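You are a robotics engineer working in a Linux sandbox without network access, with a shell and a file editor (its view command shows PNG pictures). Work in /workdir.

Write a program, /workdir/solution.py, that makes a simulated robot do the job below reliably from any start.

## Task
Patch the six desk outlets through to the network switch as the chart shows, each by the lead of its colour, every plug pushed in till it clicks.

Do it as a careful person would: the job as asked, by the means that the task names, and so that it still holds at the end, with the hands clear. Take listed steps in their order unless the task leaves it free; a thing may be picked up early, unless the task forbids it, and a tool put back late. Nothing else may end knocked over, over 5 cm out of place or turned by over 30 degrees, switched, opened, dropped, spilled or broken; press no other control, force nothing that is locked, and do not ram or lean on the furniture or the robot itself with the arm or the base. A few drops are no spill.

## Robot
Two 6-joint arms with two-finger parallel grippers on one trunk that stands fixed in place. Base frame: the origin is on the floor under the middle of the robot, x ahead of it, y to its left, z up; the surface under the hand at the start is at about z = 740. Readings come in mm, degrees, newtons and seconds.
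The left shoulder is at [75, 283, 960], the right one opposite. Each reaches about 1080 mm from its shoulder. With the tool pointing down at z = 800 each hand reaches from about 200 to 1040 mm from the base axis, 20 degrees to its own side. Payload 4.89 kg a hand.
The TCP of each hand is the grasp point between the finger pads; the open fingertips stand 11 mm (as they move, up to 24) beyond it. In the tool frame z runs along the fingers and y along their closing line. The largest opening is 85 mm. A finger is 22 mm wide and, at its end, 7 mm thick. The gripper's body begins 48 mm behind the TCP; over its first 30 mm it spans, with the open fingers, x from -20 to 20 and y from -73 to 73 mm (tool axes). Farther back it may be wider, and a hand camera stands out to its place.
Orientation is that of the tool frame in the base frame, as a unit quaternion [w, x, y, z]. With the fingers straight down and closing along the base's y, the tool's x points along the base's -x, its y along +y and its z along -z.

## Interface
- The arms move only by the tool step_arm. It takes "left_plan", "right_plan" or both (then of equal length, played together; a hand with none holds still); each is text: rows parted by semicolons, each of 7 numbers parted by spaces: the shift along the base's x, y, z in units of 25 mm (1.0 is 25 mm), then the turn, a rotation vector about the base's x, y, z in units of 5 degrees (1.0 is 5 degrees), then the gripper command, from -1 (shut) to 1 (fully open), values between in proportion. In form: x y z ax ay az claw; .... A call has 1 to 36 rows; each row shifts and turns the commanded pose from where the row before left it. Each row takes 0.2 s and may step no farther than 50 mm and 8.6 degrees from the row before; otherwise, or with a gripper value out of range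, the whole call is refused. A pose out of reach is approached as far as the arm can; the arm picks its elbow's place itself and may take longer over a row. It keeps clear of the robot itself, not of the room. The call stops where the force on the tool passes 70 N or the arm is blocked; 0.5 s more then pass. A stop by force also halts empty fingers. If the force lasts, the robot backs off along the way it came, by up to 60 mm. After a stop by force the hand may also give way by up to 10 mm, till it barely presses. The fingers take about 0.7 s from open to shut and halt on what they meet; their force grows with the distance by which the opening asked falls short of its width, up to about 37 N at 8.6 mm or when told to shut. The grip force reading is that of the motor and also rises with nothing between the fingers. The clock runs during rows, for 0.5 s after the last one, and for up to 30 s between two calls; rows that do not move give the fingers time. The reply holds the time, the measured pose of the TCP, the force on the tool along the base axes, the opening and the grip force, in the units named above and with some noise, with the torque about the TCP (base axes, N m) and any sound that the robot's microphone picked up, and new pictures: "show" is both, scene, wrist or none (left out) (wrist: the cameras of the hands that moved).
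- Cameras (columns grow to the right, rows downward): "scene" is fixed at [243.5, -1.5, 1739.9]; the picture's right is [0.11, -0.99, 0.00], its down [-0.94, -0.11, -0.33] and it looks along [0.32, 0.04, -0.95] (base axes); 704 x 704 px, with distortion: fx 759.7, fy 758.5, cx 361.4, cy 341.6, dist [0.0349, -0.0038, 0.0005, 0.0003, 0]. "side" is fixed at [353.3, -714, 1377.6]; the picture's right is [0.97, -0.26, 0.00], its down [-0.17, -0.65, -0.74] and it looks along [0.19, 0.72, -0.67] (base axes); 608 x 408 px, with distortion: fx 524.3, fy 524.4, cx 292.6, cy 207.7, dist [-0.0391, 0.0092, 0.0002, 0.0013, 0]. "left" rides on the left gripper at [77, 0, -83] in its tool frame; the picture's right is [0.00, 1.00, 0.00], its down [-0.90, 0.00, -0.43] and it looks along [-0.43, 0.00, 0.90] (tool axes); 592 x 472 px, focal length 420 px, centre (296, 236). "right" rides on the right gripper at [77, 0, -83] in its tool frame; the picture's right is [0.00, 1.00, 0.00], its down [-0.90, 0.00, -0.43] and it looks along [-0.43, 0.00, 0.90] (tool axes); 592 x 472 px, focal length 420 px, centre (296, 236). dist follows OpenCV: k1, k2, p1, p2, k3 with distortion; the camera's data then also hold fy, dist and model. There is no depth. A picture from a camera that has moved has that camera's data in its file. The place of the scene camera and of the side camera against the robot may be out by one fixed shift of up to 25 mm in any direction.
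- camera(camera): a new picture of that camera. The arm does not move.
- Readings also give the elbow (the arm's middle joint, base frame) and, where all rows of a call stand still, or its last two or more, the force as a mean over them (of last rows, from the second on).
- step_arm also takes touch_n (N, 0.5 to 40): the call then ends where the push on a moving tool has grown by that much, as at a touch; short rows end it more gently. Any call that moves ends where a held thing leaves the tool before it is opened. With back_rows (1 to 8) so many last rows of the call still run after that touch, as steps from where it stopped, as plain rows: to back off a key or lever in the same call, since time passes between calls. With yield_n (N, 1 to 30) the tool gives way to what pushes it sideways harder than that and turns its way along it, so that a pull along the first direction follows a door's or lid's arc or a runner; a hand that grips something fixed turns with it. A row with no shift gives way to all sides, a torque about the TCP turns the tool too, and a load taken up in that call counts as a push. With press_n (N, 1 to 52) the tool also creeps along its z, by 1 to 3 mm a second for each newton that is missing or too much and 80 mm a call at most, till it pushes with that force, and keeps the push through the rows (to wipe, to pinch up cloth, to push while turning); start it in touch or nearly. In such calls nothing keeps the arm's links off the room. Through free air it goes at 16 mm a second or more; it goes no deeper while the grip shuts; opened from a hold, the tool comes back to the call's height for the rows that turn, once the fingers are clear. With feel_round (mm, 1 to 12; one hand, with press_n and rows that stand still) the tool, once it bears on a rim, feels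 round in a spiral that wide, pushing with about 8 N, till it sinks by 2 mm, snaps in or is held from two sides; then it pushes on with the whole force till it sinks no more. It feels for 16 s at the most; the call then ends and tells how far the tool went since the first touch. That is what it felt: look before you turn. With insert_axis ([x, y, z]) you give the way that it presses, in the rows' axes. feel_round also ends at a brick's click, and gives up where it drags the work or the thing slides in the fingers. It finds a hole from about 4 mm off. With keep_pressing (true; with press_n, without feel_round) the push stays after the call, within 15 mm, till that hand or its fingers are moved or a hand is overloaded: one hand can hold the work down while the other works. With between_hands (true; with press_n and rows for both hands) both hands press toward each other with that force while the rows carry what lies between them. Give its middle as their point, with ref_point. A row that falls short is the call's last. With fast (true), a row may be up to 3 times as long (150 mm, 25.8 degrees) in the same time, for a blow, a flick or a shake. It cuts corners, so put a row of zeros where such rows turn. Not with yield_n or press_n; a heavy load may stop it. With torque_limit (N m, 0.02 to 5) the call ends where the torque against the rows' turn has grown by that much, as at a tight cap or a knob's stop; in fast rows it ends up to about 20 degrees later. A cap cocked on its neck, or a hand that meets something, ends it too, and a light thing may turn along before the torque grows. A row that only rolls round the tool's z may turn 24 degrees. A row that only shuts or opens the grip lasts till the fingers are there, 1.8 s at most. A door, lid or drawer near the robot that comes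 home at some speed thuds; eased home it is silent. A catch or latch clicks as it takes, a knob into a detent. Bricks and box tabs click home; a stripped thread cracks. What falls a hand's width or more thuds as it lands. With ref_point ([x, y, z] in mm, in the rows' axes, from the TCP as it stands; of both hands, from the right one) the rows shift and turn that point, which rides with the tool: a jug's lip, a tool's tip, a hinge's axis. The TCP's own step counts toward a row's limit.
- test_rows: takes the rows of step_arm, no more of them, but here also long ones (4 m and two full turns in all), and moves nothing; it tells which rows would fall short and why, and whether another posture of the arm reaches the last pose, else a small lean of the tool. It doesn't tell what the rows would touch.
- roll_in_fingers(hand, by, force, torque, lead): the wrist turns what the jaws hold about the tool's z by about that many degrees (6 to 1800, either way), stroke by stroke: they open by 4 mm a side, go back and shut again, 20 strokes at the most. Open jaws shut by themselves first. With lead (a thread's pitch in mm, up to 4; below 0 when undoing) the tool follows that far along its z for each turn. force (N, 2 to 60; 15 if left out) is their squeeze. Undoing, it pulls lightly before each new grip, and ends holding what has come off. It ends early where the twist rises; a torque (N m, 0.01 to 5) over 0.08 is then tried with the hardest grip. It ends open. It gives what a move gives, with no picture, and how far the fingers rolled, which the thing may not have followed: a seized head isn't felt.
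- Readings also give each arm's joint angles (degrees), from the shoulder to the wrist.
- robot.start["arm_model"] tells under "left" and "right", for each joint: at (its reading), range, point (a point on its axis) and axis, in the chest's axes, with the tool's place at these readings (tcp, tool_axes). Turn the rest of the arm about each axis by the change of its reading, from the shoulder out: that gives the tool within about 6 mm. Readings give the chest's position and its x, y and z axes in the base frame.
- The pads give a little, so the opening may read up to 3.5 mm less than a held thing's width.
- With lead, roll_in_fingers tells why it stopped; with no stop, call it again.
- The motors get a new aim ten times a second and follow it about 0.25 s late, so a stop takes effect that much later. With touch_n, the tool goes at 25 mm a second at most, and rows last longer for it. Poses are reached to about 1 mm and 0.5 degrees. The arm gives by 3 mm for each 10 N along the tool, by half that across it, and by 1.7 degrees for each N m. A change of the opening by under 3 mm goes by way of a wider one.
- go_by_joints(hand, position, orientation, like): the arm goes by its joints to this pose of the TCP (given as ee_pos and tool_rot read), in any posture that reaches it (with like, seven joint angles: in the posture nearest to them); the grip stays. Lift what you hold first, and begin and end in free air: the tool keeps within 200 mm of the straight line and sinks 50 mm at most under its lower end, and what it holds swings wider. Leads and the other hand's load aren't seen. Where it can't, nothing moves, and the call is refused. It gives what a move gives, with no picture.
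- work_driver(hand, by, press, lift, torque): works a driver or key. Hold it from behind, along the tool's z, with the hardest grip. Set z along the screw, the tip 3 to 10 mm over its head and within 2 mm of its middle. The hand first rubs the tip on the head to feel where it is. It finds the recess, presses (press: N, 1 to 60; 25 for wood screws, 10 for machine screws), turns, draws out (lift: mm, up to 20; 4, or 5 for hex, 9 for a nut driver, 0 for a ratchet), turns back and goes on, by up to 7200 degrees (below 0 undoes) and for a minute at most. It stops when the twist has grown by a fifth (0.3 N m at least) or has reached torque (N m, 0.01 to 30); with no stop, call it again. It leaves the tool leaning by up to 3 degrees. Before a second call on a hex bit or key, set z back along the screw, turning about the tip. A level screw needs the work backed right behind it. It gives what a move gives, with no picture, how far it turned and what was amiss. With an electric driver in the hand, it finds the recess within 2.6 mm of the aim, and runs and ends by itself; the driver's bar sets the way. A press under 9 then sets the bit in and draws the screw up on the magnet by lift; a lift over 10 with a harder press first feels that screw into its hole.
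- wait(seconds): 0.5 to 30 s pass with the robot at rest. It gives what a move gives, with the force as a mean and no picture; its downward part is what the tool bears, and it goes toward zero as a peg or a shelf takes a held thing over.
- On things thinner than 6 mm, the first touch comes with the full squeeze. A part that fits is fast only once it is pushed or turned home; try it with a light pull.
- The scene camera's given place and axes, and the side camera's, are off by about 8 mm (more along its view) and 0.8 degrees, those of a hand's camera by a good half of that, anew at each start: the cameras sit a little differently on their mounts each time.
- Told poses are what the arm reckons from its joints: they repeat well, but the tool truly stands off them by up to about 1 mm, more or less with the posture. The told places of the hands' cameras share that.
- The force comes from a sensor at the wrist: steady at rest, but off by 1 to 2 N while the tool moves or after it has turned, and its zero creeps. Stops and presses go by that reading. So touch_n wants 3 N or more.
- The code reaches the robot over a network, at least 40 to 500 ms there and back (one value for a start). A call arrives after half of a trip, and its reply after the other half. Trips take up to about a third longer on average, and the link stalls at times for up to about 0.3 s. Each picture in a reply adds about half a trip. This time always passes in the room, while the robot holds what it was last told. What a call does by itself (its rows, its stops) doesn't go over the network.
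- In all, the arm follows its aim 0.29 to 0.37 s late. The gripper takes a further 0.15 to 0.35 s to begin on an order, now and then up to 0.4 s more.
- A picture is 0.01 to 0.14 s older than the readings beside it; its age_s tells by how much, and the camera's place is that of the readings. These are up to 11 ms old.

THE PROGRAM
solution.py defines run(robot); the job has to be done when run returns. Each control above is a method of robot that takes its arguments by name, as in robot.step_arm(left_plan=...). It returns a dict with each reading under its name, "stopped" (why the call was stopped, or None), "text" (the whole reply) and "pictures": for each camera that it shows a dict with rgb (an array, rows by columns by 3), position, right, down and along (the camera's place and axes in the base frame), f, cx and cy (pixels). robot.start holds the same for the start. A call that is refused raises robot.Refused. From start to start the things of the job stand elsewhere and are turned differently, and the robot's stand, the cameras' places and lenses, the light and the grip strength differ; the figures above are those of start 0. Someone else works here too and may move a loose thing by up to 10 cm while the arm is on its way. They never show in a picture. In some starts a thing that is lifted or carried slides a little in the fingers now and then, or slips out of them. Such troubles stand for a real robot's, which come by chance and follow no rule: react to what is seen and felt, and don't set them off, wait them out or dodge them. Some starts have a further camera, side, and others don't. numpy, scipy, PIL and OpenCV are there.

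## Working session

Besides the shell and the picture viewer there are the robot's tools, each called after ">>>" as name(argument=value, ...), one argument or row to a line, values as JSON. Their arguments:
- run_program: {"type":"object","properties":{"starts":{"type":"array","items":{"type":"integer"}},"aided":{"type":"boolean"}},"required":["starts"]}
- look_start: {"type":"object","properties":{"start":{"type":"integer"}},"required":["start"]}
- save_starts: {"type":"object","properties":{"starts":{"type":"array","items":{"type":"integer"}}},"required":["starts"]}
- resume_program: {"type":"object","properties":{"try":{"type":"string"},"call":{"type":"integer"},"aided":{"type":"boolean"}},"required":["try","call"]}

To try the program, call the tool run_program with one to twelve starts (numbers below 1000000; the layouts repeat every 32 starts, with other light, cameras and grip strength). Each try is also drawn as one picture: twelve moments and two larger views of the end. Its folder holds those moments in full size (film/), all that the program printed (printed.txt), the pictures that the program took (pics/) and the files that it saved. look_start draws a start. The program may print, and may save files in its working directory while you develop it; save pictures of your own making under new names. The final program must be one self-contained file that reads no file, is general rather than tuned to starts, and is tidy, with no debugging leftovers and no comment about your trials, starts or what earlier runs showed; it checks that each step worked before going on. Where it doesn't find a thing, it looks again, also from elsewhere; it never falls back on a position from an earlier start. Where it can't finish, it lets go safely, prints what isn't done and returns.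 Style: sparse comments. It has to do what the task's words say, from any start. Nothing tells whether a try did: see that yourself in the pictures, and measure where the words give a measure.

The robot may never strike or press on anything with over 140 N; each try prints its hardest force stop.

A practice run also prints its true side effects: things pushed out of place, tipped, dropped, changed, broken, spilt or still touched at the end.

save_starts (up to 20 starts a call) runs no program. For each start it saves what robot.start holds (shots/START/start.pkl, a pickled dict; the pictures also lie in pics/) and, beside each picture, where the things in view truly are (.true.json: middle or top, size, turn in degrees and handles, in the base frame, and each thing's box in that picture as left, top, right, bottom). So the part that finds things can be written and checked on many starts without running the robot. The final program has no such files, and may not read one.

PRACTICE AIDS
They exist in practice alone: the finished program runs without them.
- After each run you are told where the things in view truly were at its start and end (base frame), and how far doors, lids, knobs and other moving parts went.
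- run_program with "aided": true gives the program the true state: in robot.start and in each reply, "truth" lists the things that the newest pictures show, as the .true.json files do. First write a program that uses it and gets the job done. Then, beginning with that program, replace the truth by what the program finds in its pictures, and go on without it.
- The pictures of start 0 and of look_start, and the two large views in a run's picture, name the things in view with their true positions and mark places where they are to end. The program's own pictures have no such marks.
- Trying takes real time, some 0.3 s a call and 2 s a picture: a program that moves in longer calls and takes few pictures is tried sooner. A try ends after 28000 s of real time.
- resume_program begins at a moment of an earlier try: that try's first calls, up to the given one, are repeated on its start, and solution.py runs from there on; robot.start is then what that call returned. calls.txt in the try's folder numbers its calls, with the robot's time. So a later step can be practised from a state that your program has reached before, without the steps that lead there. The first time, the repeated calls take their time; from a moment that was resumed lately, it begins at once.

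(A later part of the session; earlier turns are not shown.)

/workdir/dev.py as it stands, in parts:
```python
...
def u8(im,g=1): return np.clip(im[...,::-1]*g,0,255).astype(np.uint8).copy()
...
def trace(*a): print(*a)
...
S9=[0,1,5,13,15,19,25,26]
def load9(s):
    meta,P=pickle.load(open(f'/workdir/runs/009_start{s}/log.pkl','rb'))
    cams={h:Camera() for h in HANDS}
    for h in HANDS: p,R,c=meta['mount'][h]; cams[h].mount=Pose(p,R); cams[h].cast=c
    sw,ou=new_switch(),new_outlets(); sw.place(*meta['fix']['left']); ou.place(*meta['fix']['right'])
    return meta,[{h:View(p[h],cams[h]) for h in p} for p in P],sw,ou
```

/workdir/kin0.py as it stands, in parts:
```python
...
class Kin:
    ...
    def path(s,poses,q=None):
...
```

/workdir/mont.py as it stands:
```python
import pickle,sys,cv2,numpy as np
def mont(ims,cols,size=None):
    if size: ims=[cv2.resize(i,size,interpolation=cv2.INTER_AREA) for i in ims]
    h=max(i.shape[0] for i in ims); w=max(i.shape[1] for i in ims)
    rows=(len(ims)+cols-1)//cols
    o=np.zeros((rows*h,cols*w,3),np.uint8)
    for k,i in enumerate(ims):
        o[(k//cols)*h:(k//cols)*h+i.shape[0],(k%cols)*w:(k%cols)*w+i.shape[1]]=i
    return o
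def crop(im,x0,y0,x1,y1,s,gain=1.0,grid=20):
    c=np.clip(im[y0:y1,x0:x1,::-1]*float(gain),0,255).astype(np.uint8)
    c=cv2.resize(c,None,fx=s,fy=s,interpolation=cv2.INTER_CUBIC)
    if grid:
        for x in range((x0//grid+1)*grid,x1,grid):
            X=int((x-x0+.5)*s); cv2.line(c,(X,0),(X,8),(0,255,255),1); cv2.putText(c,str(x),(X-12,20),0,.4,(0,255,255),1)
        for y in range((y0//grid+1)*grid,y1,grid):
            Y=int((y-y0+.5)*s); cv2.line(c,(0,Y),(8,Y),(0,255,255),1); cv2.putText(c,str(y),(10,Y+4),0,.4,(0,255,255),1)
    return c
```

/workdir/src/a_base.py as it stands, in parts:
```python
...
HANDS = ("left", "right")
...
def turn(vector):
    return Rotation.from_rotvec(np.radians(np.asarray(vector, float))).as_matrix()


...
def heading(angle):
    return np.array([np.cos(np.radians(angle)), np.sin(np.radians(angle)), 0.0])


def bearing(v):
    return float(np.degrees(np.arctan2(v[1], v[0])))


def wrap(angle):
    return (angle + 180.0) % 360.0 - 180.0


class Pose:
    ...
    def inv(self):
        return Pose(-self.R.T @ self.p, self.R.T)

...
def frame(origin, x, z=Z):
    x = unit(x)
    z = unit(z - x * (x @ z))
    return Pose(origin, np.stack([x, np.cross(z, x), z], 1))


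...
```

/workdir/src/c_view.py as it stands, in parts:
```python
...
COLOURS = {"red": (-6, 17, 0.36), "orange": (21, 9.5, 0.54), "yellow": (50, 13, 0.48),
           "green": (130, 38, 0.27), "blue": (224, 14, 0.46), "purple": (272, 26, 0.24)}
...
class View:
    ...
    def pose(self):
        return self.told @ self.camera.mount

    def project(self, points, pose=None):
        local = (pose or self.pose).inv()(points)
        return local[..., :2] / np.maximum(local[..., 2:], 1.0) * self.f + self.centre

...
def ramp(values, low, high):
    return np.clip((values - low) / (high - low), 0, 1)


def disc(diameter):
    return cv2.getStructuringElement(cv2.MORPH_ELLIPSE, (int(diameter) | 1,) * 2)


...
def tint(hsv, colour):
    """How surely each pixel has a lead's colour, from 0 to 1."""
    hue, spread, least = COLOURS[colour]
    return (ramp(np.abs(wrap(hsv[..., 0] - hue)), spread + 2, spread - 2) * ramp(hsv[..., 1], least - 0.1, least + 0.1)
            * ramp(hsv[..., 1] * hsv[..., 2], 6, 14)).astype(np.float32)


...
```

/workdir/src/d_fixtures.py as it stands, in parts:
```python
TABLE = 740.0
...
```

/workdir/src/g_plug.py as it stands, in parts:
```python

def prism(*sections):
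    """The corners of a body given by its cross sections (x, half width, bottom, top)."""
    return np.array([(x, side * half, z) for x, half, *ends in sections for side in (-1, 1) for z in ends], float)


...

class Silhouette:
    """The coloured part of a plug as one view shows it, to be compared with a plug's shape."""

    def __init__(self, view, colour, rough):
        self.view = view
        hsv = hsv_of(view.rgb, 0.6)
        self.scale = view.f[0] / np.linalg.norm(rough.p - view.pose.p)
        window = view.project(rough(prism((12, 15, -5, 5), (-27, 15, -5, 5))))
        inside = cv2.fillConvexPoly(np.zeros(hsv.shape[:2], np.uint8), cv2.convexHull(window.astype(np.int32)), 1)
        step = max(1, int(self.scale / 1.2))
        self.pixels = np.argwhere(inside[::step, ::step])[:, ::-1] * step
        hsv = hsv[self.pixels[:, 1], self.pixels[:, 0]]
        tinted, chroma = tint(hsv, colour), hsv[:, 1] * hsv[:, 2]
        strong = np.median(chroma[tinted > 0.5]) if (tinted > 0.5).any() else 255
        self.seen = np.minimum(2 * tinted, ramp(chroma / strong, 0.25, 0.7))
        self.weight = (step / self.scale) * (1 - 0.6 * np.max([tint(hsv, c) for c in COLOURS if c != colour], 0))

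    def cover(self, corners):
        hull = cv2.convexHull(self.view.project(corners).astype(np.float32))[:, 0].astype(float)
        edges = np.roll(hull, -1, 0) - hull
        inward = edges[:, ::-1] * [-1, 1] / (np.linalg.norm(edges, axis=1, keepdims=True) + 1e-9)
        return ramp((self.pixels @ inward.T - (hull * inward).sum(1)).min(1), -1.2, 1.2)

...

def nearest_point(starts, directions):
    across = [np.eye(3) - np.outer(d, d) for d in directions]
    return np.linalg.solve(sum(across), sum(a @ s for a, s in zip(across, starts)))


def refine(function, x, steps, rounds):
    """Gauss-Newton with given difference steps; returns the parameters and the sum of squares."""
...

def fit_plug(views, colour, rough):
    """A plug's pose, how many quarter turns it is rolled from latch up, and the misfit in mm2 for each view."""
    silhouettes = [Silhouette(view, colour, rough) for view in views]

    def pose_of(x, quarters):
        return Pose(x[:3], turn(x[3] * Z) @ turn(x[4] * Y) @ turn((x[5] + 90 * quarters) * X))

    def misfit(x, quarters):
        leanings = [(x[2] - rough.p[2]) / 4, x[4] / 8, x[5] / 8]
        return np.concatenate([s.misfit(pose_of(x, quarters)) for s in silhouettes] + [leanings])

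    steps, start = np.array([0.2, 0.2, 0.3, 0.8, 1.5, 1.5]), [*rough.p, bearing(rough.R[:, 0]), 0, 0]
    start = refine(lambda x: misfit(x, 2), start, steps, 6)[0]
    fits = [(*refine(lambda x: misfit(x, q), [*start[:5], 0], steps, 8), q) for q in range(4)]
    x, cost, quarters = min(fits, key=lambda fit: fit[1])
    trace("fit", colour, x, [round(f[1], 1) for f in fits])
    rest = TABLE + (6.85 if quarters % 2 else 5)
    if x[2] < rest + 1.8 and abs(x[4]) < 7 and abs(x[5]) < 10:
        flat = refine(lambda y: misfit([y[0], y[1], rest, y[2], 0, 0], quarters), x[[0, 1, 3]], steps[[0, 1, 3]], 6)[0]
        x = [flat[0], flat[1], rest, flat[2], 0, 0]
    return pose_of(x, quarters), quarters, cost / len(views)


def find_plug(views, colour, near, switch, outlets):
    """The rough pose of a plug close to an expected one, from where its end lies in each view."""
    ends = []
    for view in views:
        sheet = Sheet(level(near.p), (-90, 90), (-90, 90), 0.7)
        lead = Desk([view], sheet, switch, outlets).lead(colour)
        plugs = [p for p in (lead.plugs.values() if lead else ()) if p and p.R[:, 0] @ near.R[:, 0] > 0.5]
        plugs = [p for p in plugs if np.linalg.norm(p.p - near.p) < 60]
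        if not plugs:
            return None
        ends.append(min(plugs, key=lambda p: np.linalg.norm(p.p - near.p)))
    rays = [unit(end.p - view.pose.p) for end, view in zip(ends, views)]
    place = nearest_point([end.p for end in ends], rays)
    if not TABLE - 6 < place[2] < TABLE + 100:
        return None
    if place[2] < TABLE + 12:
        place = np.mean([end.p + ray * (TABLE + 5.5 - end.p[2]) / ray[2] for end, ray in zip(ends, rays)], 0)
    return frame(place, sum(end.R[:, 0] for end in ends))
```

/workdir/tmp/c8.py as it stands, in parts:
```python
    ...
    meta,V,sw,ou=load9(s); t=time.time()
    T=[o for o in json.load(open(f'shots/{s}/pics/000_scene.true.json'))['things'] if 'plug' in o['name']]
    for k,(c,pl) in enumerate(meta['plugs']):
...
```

View /workdir/tmp/a.png

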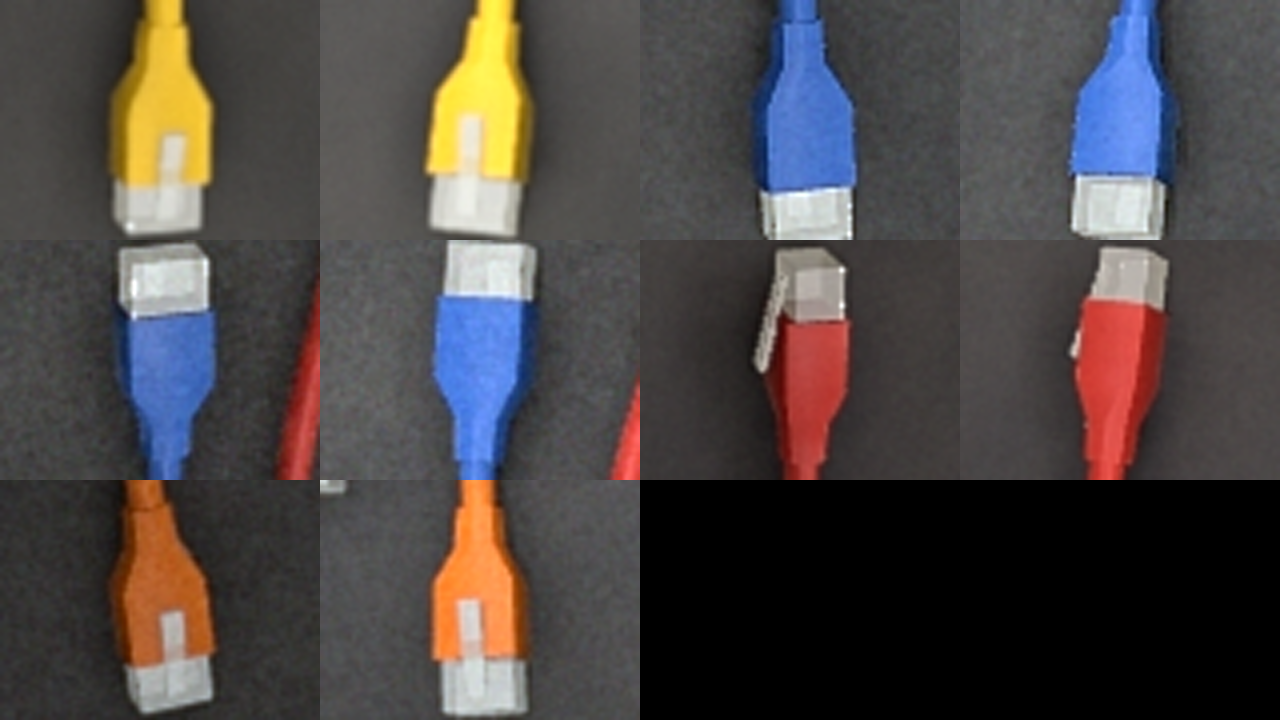

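```bash
cd /workdir && cat > tmp/d2.py <<'E'
import sys; sys.path.insert(0,'/workdir')
from dev import *
import dev; dev.trace=lambda *a:None
items=[]
for s in S9:
    meta,V,sw,ou=load9(s)
    T=[o for o in json.load(open(f'shots/{s}/pics/000_scene.true.json'))['things'] if 'plug' in o['name']]
    for k,(c,pl) in enumerate(meta['plugs']):
        for h in HANDS:
            vs=[V[meta['n']+2*k+o][h] for o in (0,1)]
            r=find_plug(vs,c,Pose(*pl[h]),sw,ou)
            if r is None: continue
            p,q,cost=fit_plug(vs,c,r)
            o=min(T,key=lambda o:np.linalg.norm(np.array(o['centre'])-p.p))
            if (s,c)==(19,'blue'): q=2; p=frame([*p.p[:2],745],p.R[:,0],-Z)
            if cost<40 and p.p[2] in (745,746.85): items.append((s,c,h,q,[Silhouette(v,c,r) for v in vs],p))
print(len(items),[(i[:4]) for i in items if i[3]])
items=[it for k,it in enumerate(items) if it[3] or k%2]
def octo(x,w,h,c): return [(x,a*(w-c*k),b*(h-c*(1-k))) for a in(-1,1) for b in (-1,1) for k in (0,1)]
def model(m):
    w0,h0,x1,w1,h1,x2,w2,h2,x3,w3,r,c,lx,lz,lw,nw,nh=m
    boot=np.array(octo(0,w0,h0,c)+octo(x1,w1,h1,c)+octo(x2,w2,h2,c))
    rel=np.array(octo(x2,w2,h2,c)+octo(x3,w3,w3,c))
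    cab=np.array([(x,*r*heading(a)[:2]) for x in (-20,-34) for a in range(0,360,45)])
    return boot,rel,cab,prism((0,nw,-nh,nh),(8,nw,-nh,nh)),prism((6.5,lw,4,5),(lx,lw,lz,lz+1))
def mis(s,plug,M):
    eye=plug.inv()(s.view.pose.p)
    shape=np.max([s.cover(plug(b)) for b in M[:3]],0)
    for part,f in ((M[3],eye[0]>0),(M[4],eye[2]>5)):
        if f: shape=shape*(1-s.cover(plug(part)))
    return (shape-s.seen)*s.weight
m=np.array([6.85,5,-12,6.85,5,-18,3.5,3.5,-24,3.3,2.75,1,-7,6.8,1.6,5.85,4])
m0=m.copy()
P=[it[5] for it in items]
def po(p,y): return Pose(p.p+[y[0],y[1],0],turn(y[2]*Z)@p.R)
for rnd in range(5):
    M=model(m)
    P=[po(p,refine(lambda y:np.concatenate([mis(s,po(p,y),M) for s in it[4]]),[0,0,0],np.array([.2,.2,.8]),4)[0]) for it,p in zip(items,P)]
    def f(m):
        M=model(m); return np.concatenate([mis(s,p,M) for it,p in zip(items,P) for s in it[4]]+[(m-m0)*2])
    m,c=refine(f,m,np.full(len(m),.1),3); print(m,c/len(items)/2)
M=model(m); ims=[]
for it,p in list(zip(items,P))[::5][:8]:
    s=it[4][0]; r=mis(s,p,M)/s.weight; im=np.zeros((472,592),np.float32); im[s.pixels[:,1],s.pixels[:,0]]=r
    u,w=s.view.project(p([-8,0,0])).astype(int); ims.append(cv2.resize(u8(np.repeat(128+127*im[w-35:w+35,u-25:u+25,None],3,-1)),None,fx=3,fy=3))
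cv2.imwrite('tmp/a.png',mont(ims,8))
E
time python3 tmp/d2.py
```

```text
82 [(15, 'red', 'right', 3), (19, 'blue', 'left', 2), (19, 'blue', 'right', 2)]
[  6.37   5.6  -11.66   6.12   5.68 -17.81   3.59   3.51 -24.14   2.93   2.96   0.27  -8.17   6.43   1.8    7.21   3.06] 13.027610072146244
[  6.36   5.51 -11.74   6.1    5.64 -17.8    3.59   3.5  -24.19   2.9    2.96   0.15  -8.24   6.45   1.82   7.35   3.34] 12.648010019603783
[  6.36   5.51 -11.74   6.1    5.64 -17.8    3.59   3.5  -24.19   2.9    2.96   0.15  -8.24   6.45   1.82   7.35   3.34] 12.60504778228644
[  6.36   5.51 -11.74   6.1    5.64 -17.8    3.59   3.5  -24.19   2.9    2.96   0.15  -8.24   6.45   1.82   7.35   3.34] 12.60504778228644
[  6.36   5.51 -11.74   6.1    5.64 -17.8    3.59   3.5  -24.19   2.9    2.96   0.15  -8.24   6.45   1.82   7.35   3.34] 12.60504778228644
real	3m18.003s
user	1m54.766s
sys	0m2.062s
```

View /workdir/tmp/a.png

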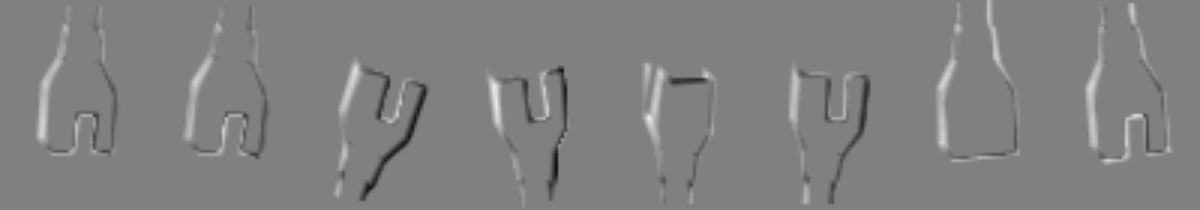

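```bash
cd /workdir && python3 - <<'E'
import re
s=open('src/g_plug.py').read()
old=s[s.index("        hsv = hsv[self.pixels[:, 1], self.pixels[:, 0]]"):s.index("    def cover")]
new='''        u, v = self.pixels.T
        tinted = tint(hsv, colour)
        chroma = hsv[..., 1] * hsv[..., 2] * (tinted > 0.02)
        share = chroma / (cv2.dilate(chroma, disc(2.5 * self.scale)) + 1)
        seen = cv2.morphologyEx(np.minimum(2 * tinted, ramp(share, 0.2, 0.65)), cv2.MORPH_CLOSE, disc(3))
        others = np.max([tint(hsv[v, u], c) for c in COLOURS if c != colour], 0)
        self.seen, self.weight = seen[v, u], step / self.scale * (1 - 0.6 * others)

'''
open('src/g_plug.py','w').write(s.replace(old,new))
E
sed -i 's/if it\[3\] or k%2\]/if it[3] or k%3==0]/; s/range(5):/range(2):/' tmp/d2.py; time OMP_NUM_THREADS=1 OPENBLAS_NUM_THREADS=1 python3 tmp/d2.py
```

```text
85 [(15, 'red', 'right', 3), (19, 'blue', 'left', 2), (19, 'blue', 'right', 2)]
[  6.88   5.75 -11.68   6.66   5.83 -17.86   3.77   4.24 -24.17   3.32   3.16   0.97  -8.     6.46   1.74   6.     3.23] 10.171025515612554
[  6.85   5.63 -11.75   6.65   5.83 -17.84   3.79   4.23 -24.2    3.3    3.17   0.85  -8.14   6.47   1.75   6.12   3.5 ] 9.678960105429725
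real	2m45.082s
user	1m32.656s
sys	0m2.076s
```

View /workdir/tmp/a.png

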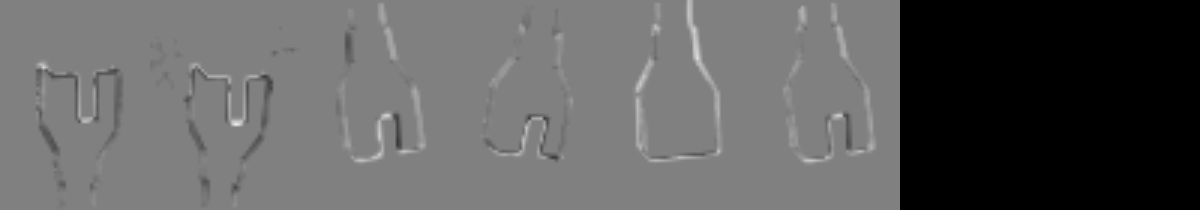

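```bash
cd /workdir && python3 - <<'E'
s=open('src/g_plug.py').read()
a=s.index("def prism"); b=s.index("class Silhouette")
s=s[:a]+'''def prism(*sections, bevel=0.0):
    """The corners of a body given by its cross sections (x, half width, bottom, top)."""
    return np.unique([(x, side * (half - bevel * k), z) for x, half, bottom, top in sections for side in (-1, 1)
                      for k in (0, 1) for z in (bottom + bevel * (1 - k), top - bevel * (1 - k))], axis=0)


BOOT = prism((0, 6.8, -5.5, 5.5), (-11.8, 6.7, -5.6, 5.6), (-17.8, 3.8, -4.1, 4.1), bevel=0.9)
NECK = prism((-17.8, 3.7, -4, 4), (-24, 3.3, -3.3, 3.3), (-32, 2.9, -2.9, 2.9), bevel=1.2)
NOSE = prism((0, 5.85, -3.8, 3.8), (8, 5.85, -3.8, 3.8))
LATCH = prism((6.5, 1.75, 4, 5), (-8.1, 1.75, 6.5, 7.5))


'''+s[b:]
a=s.index("    def cover"); b=s.index("def nearest_point")
s=s[:a]+'''    def depth_in(self, corners):
        hull = cv2.convexHull(self.view.project(corners).astype(np.float32))[:, 0].astype(float)
        edges = np.roll(hull, -1, 0) - hull
        inward = edges[:, ::-1] * [-1, 1] / (np.linalg.norm(edges, axis=1, keepdims=True) + 1e-9)
        return (inward @ self.pixels.T - (hull * inward).sum(1)[:, None]).min(0)

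    def misfit(self, plug, swell):
        eye = plug.inv()(self.view.pose.p)
        depth = np.maximum(self.depth_in(plug(BOOT)), self.depth_in(plug(NECK)))
        for part, in_front in ((NOSE, eye[0] > 0), (LATCH, eye[2] > 5)):
            if in_front:
                depth = np.minimum(depth, -self.depth_in(plug(part)))
        return (ramp(depth + swell, -1.1, 1.1) - self.seen) * self.weight


'''+s[b:]
a=s.index("def fit_plug"); b=s.index("def find_plug")
s=s[:a]+'''def fit_plug(views, colour, rough):
    """A plug's pose, how many quarter turns it is rolled from latch up, and the misfit in mm2 for each view."""
    silhouettes = [Silhouette(view, colour, rough) for view in views]

    def pose_of(x, quarters):
        return Pose(x[:3], turn(x[3] * Z) @ turn(x[4] * Y) @ turn((x[5] + 90 * quarters) * X))

    def misfit(x, quarters):
        leanings = [(x[2] - rough.p[2]) / 4, x[4] / 6, x[5] / 6, x[6] * 2]
        return np.concatenate([s.misfit(pose_of(x, quarters), x[6]) for s in silhouettes] + [leanings])

    steps, start = np.array([0.2, 0.2, 0.3, 0.8, 1.5, 1.5, 0.2]), [*rough.p, bearing(rough.R[:, 0]), 0, 0, 0]
    start = refine(lambda x: misfit(x, 2), start, steps, 6)[0]
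    fits = [(*refine(lambda x: misfit(x, q), [*start[:5], 0, 0], steps, 8), q) for q in range(4)]
    x, cost, quarters = min(fits, key=lambda fit: fit[1])
    trace("fit", colour, x, [round(f[1], 1) for f in fits])
    rest = TABLE + (6.8 if quarters % 2 else 5.4)
    if x[2] < rest + 1.8 and abs(x[4]) < 7 and abs(x[5]) < 10:
        free = [0, 1, 3, 6]
        x[[2, 4, 5]] = rest, 0, 0
        x[free] = refine(lambda y: misfit([y[0], y[1], rest, y[2], 0, 0, y[3]], quarters), x[free], steps[free], 6)[0]
    return pose_of(x, quarters), quarters, cost / len(views)


'''+s[b:]
open('src/g_plug.py','w').write(s)
E
cat > tmp/c8.py <<'E'
import sys; sys.path.insert(0,'/workdir')
from dev import *
E_=[];last=[None]
def tr(*a): last[0]=a
import dev; dev.trace=tr
t=time.time()
for s in S9:
    meta,V,sw,ou=load9(s)
    T=[o for o in json.load(open(f'shots/{s}/pics/000_scene.true.json'))['things'] if 'plug' in o['name']]
    for k,(c,pl) in enumerate(meta['plugs']):
        for h in HANDS:
            vs=[V[meta['n']+2*k+o][h] for o in (0,1)]
            r=find_plug(vs,c,Pose(*pl[h]),sw,ou)
            if r is None: print(s,c,h,'not found',pl[h][0]); continue
            p,q,cost=fit_plug(vs,c,r); ctr=p([-7,0,0]); x=last[0][2]
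            o=min(T,key=lambda o:np.linalg.norm(np.array(o['centre'])-ctr)); e=p.R.T@(ctr-o['centre']) if c!='purple' else np.zeros(3)
            ey=wrap(bearing(p.R[:,0])-o['yaw']+90)
            if c!='purple' and q==0 and o['centre'][2]==745 and cost<20: E_.append([h=='left',*e,ey,cost,min(last[0][3][1:])/2])
            if q or cost>15 or np.abs(e).max()>1.9 or abs(p.p[2]-745.4)>.1: print(s,c,h,'q',q,'err',e.round(1),'fit',x[2:].round(1)[[0,2,3]],'tz',o['centre'][2],np.round(last[0][3]))
E_=np.array(E_); print(time.time()-t)
for h in (1,0): print(E_[E_[:,0]==h].mean(0),'\n',E_[E_[:,0]==h].std(0))
E
export OMP_NUM_THREADS=1 OPENBLAS_NUM_THREADS=1; python3 tmp/c8.py
```

```text
0 red left not found [696.52 192.9  744.  ]
0 blue right q 0 err [-1. -0. -0.] fit [749.9   1.1  -0.6] tz 750.0 [ 24. 120.  94. 120.]
1 red left q 0 err [-0.   0.7  0.4] fit [745.4   0.    0. ] tz 745.0 [ 59. 111. 104. 134.]
1 purple right q 0 err [0. 0. 0.] fit [745.4   0.    0. ] tz 745.0 [31. 94. 82. 93.]
5 blue right q 0 err [-0.6 -1.   0.4] fit [745.4   0.    0. ] tz 745.0 [ 43. 106. 110.  98.]
5 purple right q 0 err [0. 0. 0.] fit [745.4   0.    0. ] tz 745.0 [31. 87. 81. 85.]
13 yellow right q 0 err [ 0.1 -0.6  0.4] fit [750.7  -2.   -4.7] tz 750.0 [ 25. 100.  86.  95.]
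13 blue left q 0 err [ 0.8 -0.2 -0.2] fit [751.1  -2.1  -3.2] tz 751.0 [ 25. 122.  85. 119.]
15 red left q 1 err [ 0.6  2.1 -1.8] fit [749.6  -0.8  15.2] tz 747.0 [132.  81. 105.  97.]
15 red right q 3 err [-0.3  0.2  0.1] fit [746.8   0.    0. ] tz 747.0 [100.  37.  46.  15.]
15 blue right not found [ 697.97 -134.77  744.  ]
19 blue left q 2 err [-0.6 -0.2 -0.4] fit [745.4   0.    0. ] tz 745.0 [71. 42. 12. 41.]
19 blue right q 2 err [-0.5  0.  -0.4] fit [745.4   0.    0. ] tz 745.0 [75. 47. 19. 40.]
25 yellow left q 0 err [-0.1  2.2  0.4] fit [745.4   0.    0. ] tz 745.0 [14. 96. 64. 95.]
25 green left q 0 err [-0.4  1.2  0.4] fit [745.4   0.    0. ] tz 745.0 [ 56.  99.  92. 119.]
26 orange right q 0 err [-1.1 -0.8  0.7] fit [778.6  -8.1  -1. ] tz 777.0 [ 37. 131. 101. 128.]
81.51322722434998
[ 1.   -0.37  0.45  0.4   0.17  7.64 34.13] 
 [0.   0.62 0.73 0.   0.31 1.89 2.74]
[ 0.   -0.56 -0.09  0.4   0.54  8.8  37.74] 
 [0.   0.32 0.34 0.   0.47 1.54 2.88]
```

```bash
cd /workdir; grep -l feel_round runs/*/solution.py; grep -n "feel_round" runs/00[4-7]*/solution.py | cut -c1-260; for r in 005 006; do echo == $r; cut -c1-330 runs/${r}_start0/printed.txt | head -24; done; tail -22 runs/007_start0/solution.py | cut -c1-240
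```

```text
runs/005_start0/solution.py
runs/006_start0/solution.py
runs/005_start0/solution.py:61:    a.go('left',hold=1,press_n=20,feel_round=4,insert_axis=[1,0,0],**S)
runs/006_start0/solution.py:79:    a.go('right',hold=1,press_n=15,feel_round=5,insert_axis=[0,0,-1],**S); print(heard(a.last))
== 005
left t=3.1 aim [530. 100. 790.] err [ 0.5 -0.2  0.1] [-0.2  0.   0.1] F [-3.0, 0.5, 3.9] open 27.2 None
left t=5.7 aim [530. 100. 755.] err [ 0.5 -0.1 13.9] [-0.2  0.   0.1] F [-1.0, -1.0, 2.3] open 27.2 stopped in row 10 (left hand): the force on the tool changed by as much as was asked; the commanded pose now lies on the row's line, as far along as the tool got
clock: 5.7
left_ee_pos: [530.5, 99.9, 768.9]
left_tool_rot: [-0.001, -0.683, 0.731, -0.001]
left_wrist_force: [-1.0, -1.0, 2.3]
left_wrist_torque: [0.18, 0.01, -0.01]
left_opening: 27.2
left_finger_force: 0.1
left_joint angles: [20.6, 30.9, 0.0, 112.4, 143.3, 89.9, 106.7]
left_elbow: [262.1, 337.0, 1325.2]
right_ee_pos: [640.5, -257.8, 1021.2]
right_tool_rot: [0.0, 0.0, 1.0, 0.0]
right_wrist_force: [0.3, -0.4, -0.2]
right_wrist_torque: [0.06, 0.04, 0.0]
right_opening: 85.1
right_finger_force: 0.0
right_joint angles: [2.7, 15.1, 0.0, 90.8, 105.9, 90.0, 2.8]
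right_elbow: [169.9, -407.9, 1370.1]

left t=6.8 aim [530. 100. 790.] err [ 0.4 -0.2 -0.3] [0.4 0.1 0.1] F [-0.1, -0.2, -0.5] open 27.2 None
left t=8.6 aim [620.6 202.5 800. ] err [-0.2  0.2  0. ] [-0.2  0.   0. ] F [-0.2, -1.3, 0.6] open 27.2 None
left t=9.8 aim [620.6 202.5 765.5] err [-0.2  0.5  0.2] [ 0.1 -0.2 -0.5] F [0.1, -0.8, 0.2] open 27.2 None
left t=12.2 aim [620.4 203.  765.7] err [0.2 0.  0. ] [-0.1  0.1 -0. ] F [0.2, -0.7, 0.0] open 13.7 None
== 006
t=3.4 ('left', [-0.7, -0.2, 0.1], [-2.6, 0.4, 3.7], 25.2) ('right', [0.2, -1.1, 0.5], [2.6, -2.2, -3.2], 26.0) None []
t=4.7 ('left', [0.4, -0.0, 0.0], [-3.1, 0.6, 4.4], 25.2) ('right', [-0.3, 0.7, -1.1], [2.9, -1.9, -3.2], 26.0) None []
t=6.5 ('left', [0.2, 0.1, 0.1], [-3.5, -0.2, 4.0], 13.7) ('right', [-0.1, -0.1, -0.1], [2.6, -2.1, -3.5], 13.7) None []
t=7.9 ('left', [0.1, -0.4, -0.3], [-3.6, -1.1, 2.2], 13.7) ('right', [-0.1, -0.1, 0.3], [2.9, -1.6, -3.8], 13.7) None []
t=9.6 ('left', [-0.5, 0.7, 0.4], [-2.8, -0.4, 3.8], 13.7) ('right', [0.0, 0.1, 0.2], [3.4, -2.6, -3.5], 13.7) None []
t=11.8 ('left', [0.4, -0.0, -0.1], [-1.8, -0.1, 2.0], 13.7) ('right', [-0.2, -0.5, 0.0], [1.0, -2.2, -2.3], 13.7) None []
t=15.3 ('left', [-0.8, 0.3, -0.4], [-0.1, 0.6, 0.8], 13.7) ('right', [0.8, 0.6, -0.6], [0.3, 1.1, -0.5], 13.7) None []
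t=17.0 ('left', [-0.2, -0.2, -0.4], [0.3, 0.3, 0.6], 13.7) ('right', [-0.0, 0.3, -1.0], [0.2, 1.2, 0.1], 13.7) None []
t=19.9 ('left', [-5.2, -0.2, -0.9], [-14.6, -0.2, 0.3], 13.7) None []
right t=30.8 aim [ 708.  -239.1  816.9] err [ -0.8   1.6 -15. ] [-0.2 -8.6  0.2] F [0.7, 2.3, 0.5] open 13.7 stopped in row 2 (right hand): it sank and bears again, or is held from two sides; the commanded pose is now the measured one
['the right tool went since the first touch: [-0.3, 1.5, -8.3]']
t=32.9 ('left', [0.0, 0.0, 0.0], [-0.4, -0.2, -0.8], 21.6) ('right', [0.0, 0.0, 0.0], [0.6, 1.6, 0.3], 21.3) None []
t=34.2 ('left', [0.3, -0.1, -0.1], [0.6, -1.2, -0.4], 21.6) ('right', [0.0, 0.3, -0.7], [0.9, 1.6, -0.3], 21.3) None []
t=37.3 ('left', [0.6, -0.4, -0.6], [-2.1, -0.6, 1.3], 21.6) ('right', [-0.3, 0.3, 0.2], [1.9, -1.0, -2.3], 21.3) None []
t=39.5 ('left', [-0.4, 0.3, -0.3], [-3.3, 0.1, 3.0], 25.5) ('right', [0.2, -0.6, -0.5], [1.0, -2.2, -1.9], 25.2) None []
t=40.8 ('left', [0.9, 0.3, -0.1], [-3.8, 0.1, 3.6], 25.5) ('right', [-0.6, 0.1, 0.1], [1.3, -1.8, -1.9], 25.2) None []
t=42.6 ('left', [-0.2, 0.4, 0.5], [-3.5, 0.1, 3.2], 13.7) ('right', [0.5, 0.2, 0.0], [1.6, -1.8, -1.9], 13.7) None []
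t=44.0 ('left', [-0.3, -0.3, 0.3], [-2.8, -0.7, 2.8], 13.7) ('right', [-0.0, 0.1, -0.5], [1.4, -1.5, -2.7], 13.7) None []
t=45.7 ('left', [-0.3, -0.2, 0.1], [-2.6, 0.4, 3.2], 13.7) ('right', [0.0, -0.1, 0.3], [1.3, -1.2, -2.2], 13.7) None []
t=47.9 ('left', [-0.6, -0.1, 0.5], [-2.1, -0.2, 1.0], 13.7) ('right', [0.1, 0.3, 0.1], [1.2, -2.3, -2.3], 13.7) None []
t=51.4 ('left', [0.7, 0.5, 0.4], [0.2, -0.3, -0.7], 13.7) ('right', [-0.7, 0.7, -1.0], [0.3, 1.5, -0.7], 13.7) None []
t=53.1 ('left', [-0.3, -0.9, -0.6], [0.7, -1.0, 0.1], 13.7) ('right', [-0.4, -0.4, 0.7], [0.2, 2.8, 1.8], 13.7) None []
t=56.1 ('left', [-5.3, -0.4, -0.5], [-16.5, -0.9, 1.0], 13.7) None []
right t=67.5 aim [ 708.3 -203.7  817.2] err [ -2.9   2.3 -15.7] [-0.2 -8.3 -1.9] F [1.5, 1.8, 1.0] open 13.7 stopped in row 2 (right hand): it sank and bears again, or is held from two sides; the commanded pose is now the measured one
    P=np.array([704,34,788.]);O=np.array([731,-238,780.])
    def at(d,s,n,**kw):
        a.go2({'left':tool(P+FS@[d,s,n],FS,GL),'right':tool(O+FO@[d,s,n],FO,GR)},**kw)
        out=[]
        for h,o,F,G in (('left',P,FS,GL),('right',O,FO,GR)):
            p,R=a.pose(h);Fm=R@G[1].T;q=p-Fm@G[0]
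            out+=[(F.T@(q-o)).round(1).tolist(),(F.T@a.last[h+'_wrist_force']).round(0).tolist(),np.degrees(Rot.from_matrix(F.T@Fm).as_rotvec()).round(1).tolist()]
        return out
    at(-90,0,30);at(-12,0,0)
    for s,n in [(0,0),(1,0),(2,0),(3,0),(-1,0),(-2,0),(-3,0),(0,1),(0,2),(0,3),(0,4),(0,-1),(0,-2),(0,-3),(0,-4)]:
        at(-11,s,n,hold=0)
        P_(s,n,*at(-4,s,n,step=4,hold=0),heard(a.last))
    at(-11,0,0,show='wrist')
    for d in np.arange(-8,9,1.):
        P_(d,*at(d,0,0,hold=0),heard(a.last),a.last['stopped'])
    at(0,0,0,show='wrist')
    for d in (-2,-3,-4): P_(d,*at(d,0,0,hold=0),heard(a.last),a.last['stopped'])
    at(0,0,0)
    a.go2({h:a.pose(h) for h in a.g},{'left':-.5,'right':-.5},hold=3)
    a.go2({h:(a.pose(h)[0]-60*a.pose(h)[1][:,2],a.pose(h)[1]) for h in a.g},show='wrist')
    builtins.print=P_
    a.save()
```

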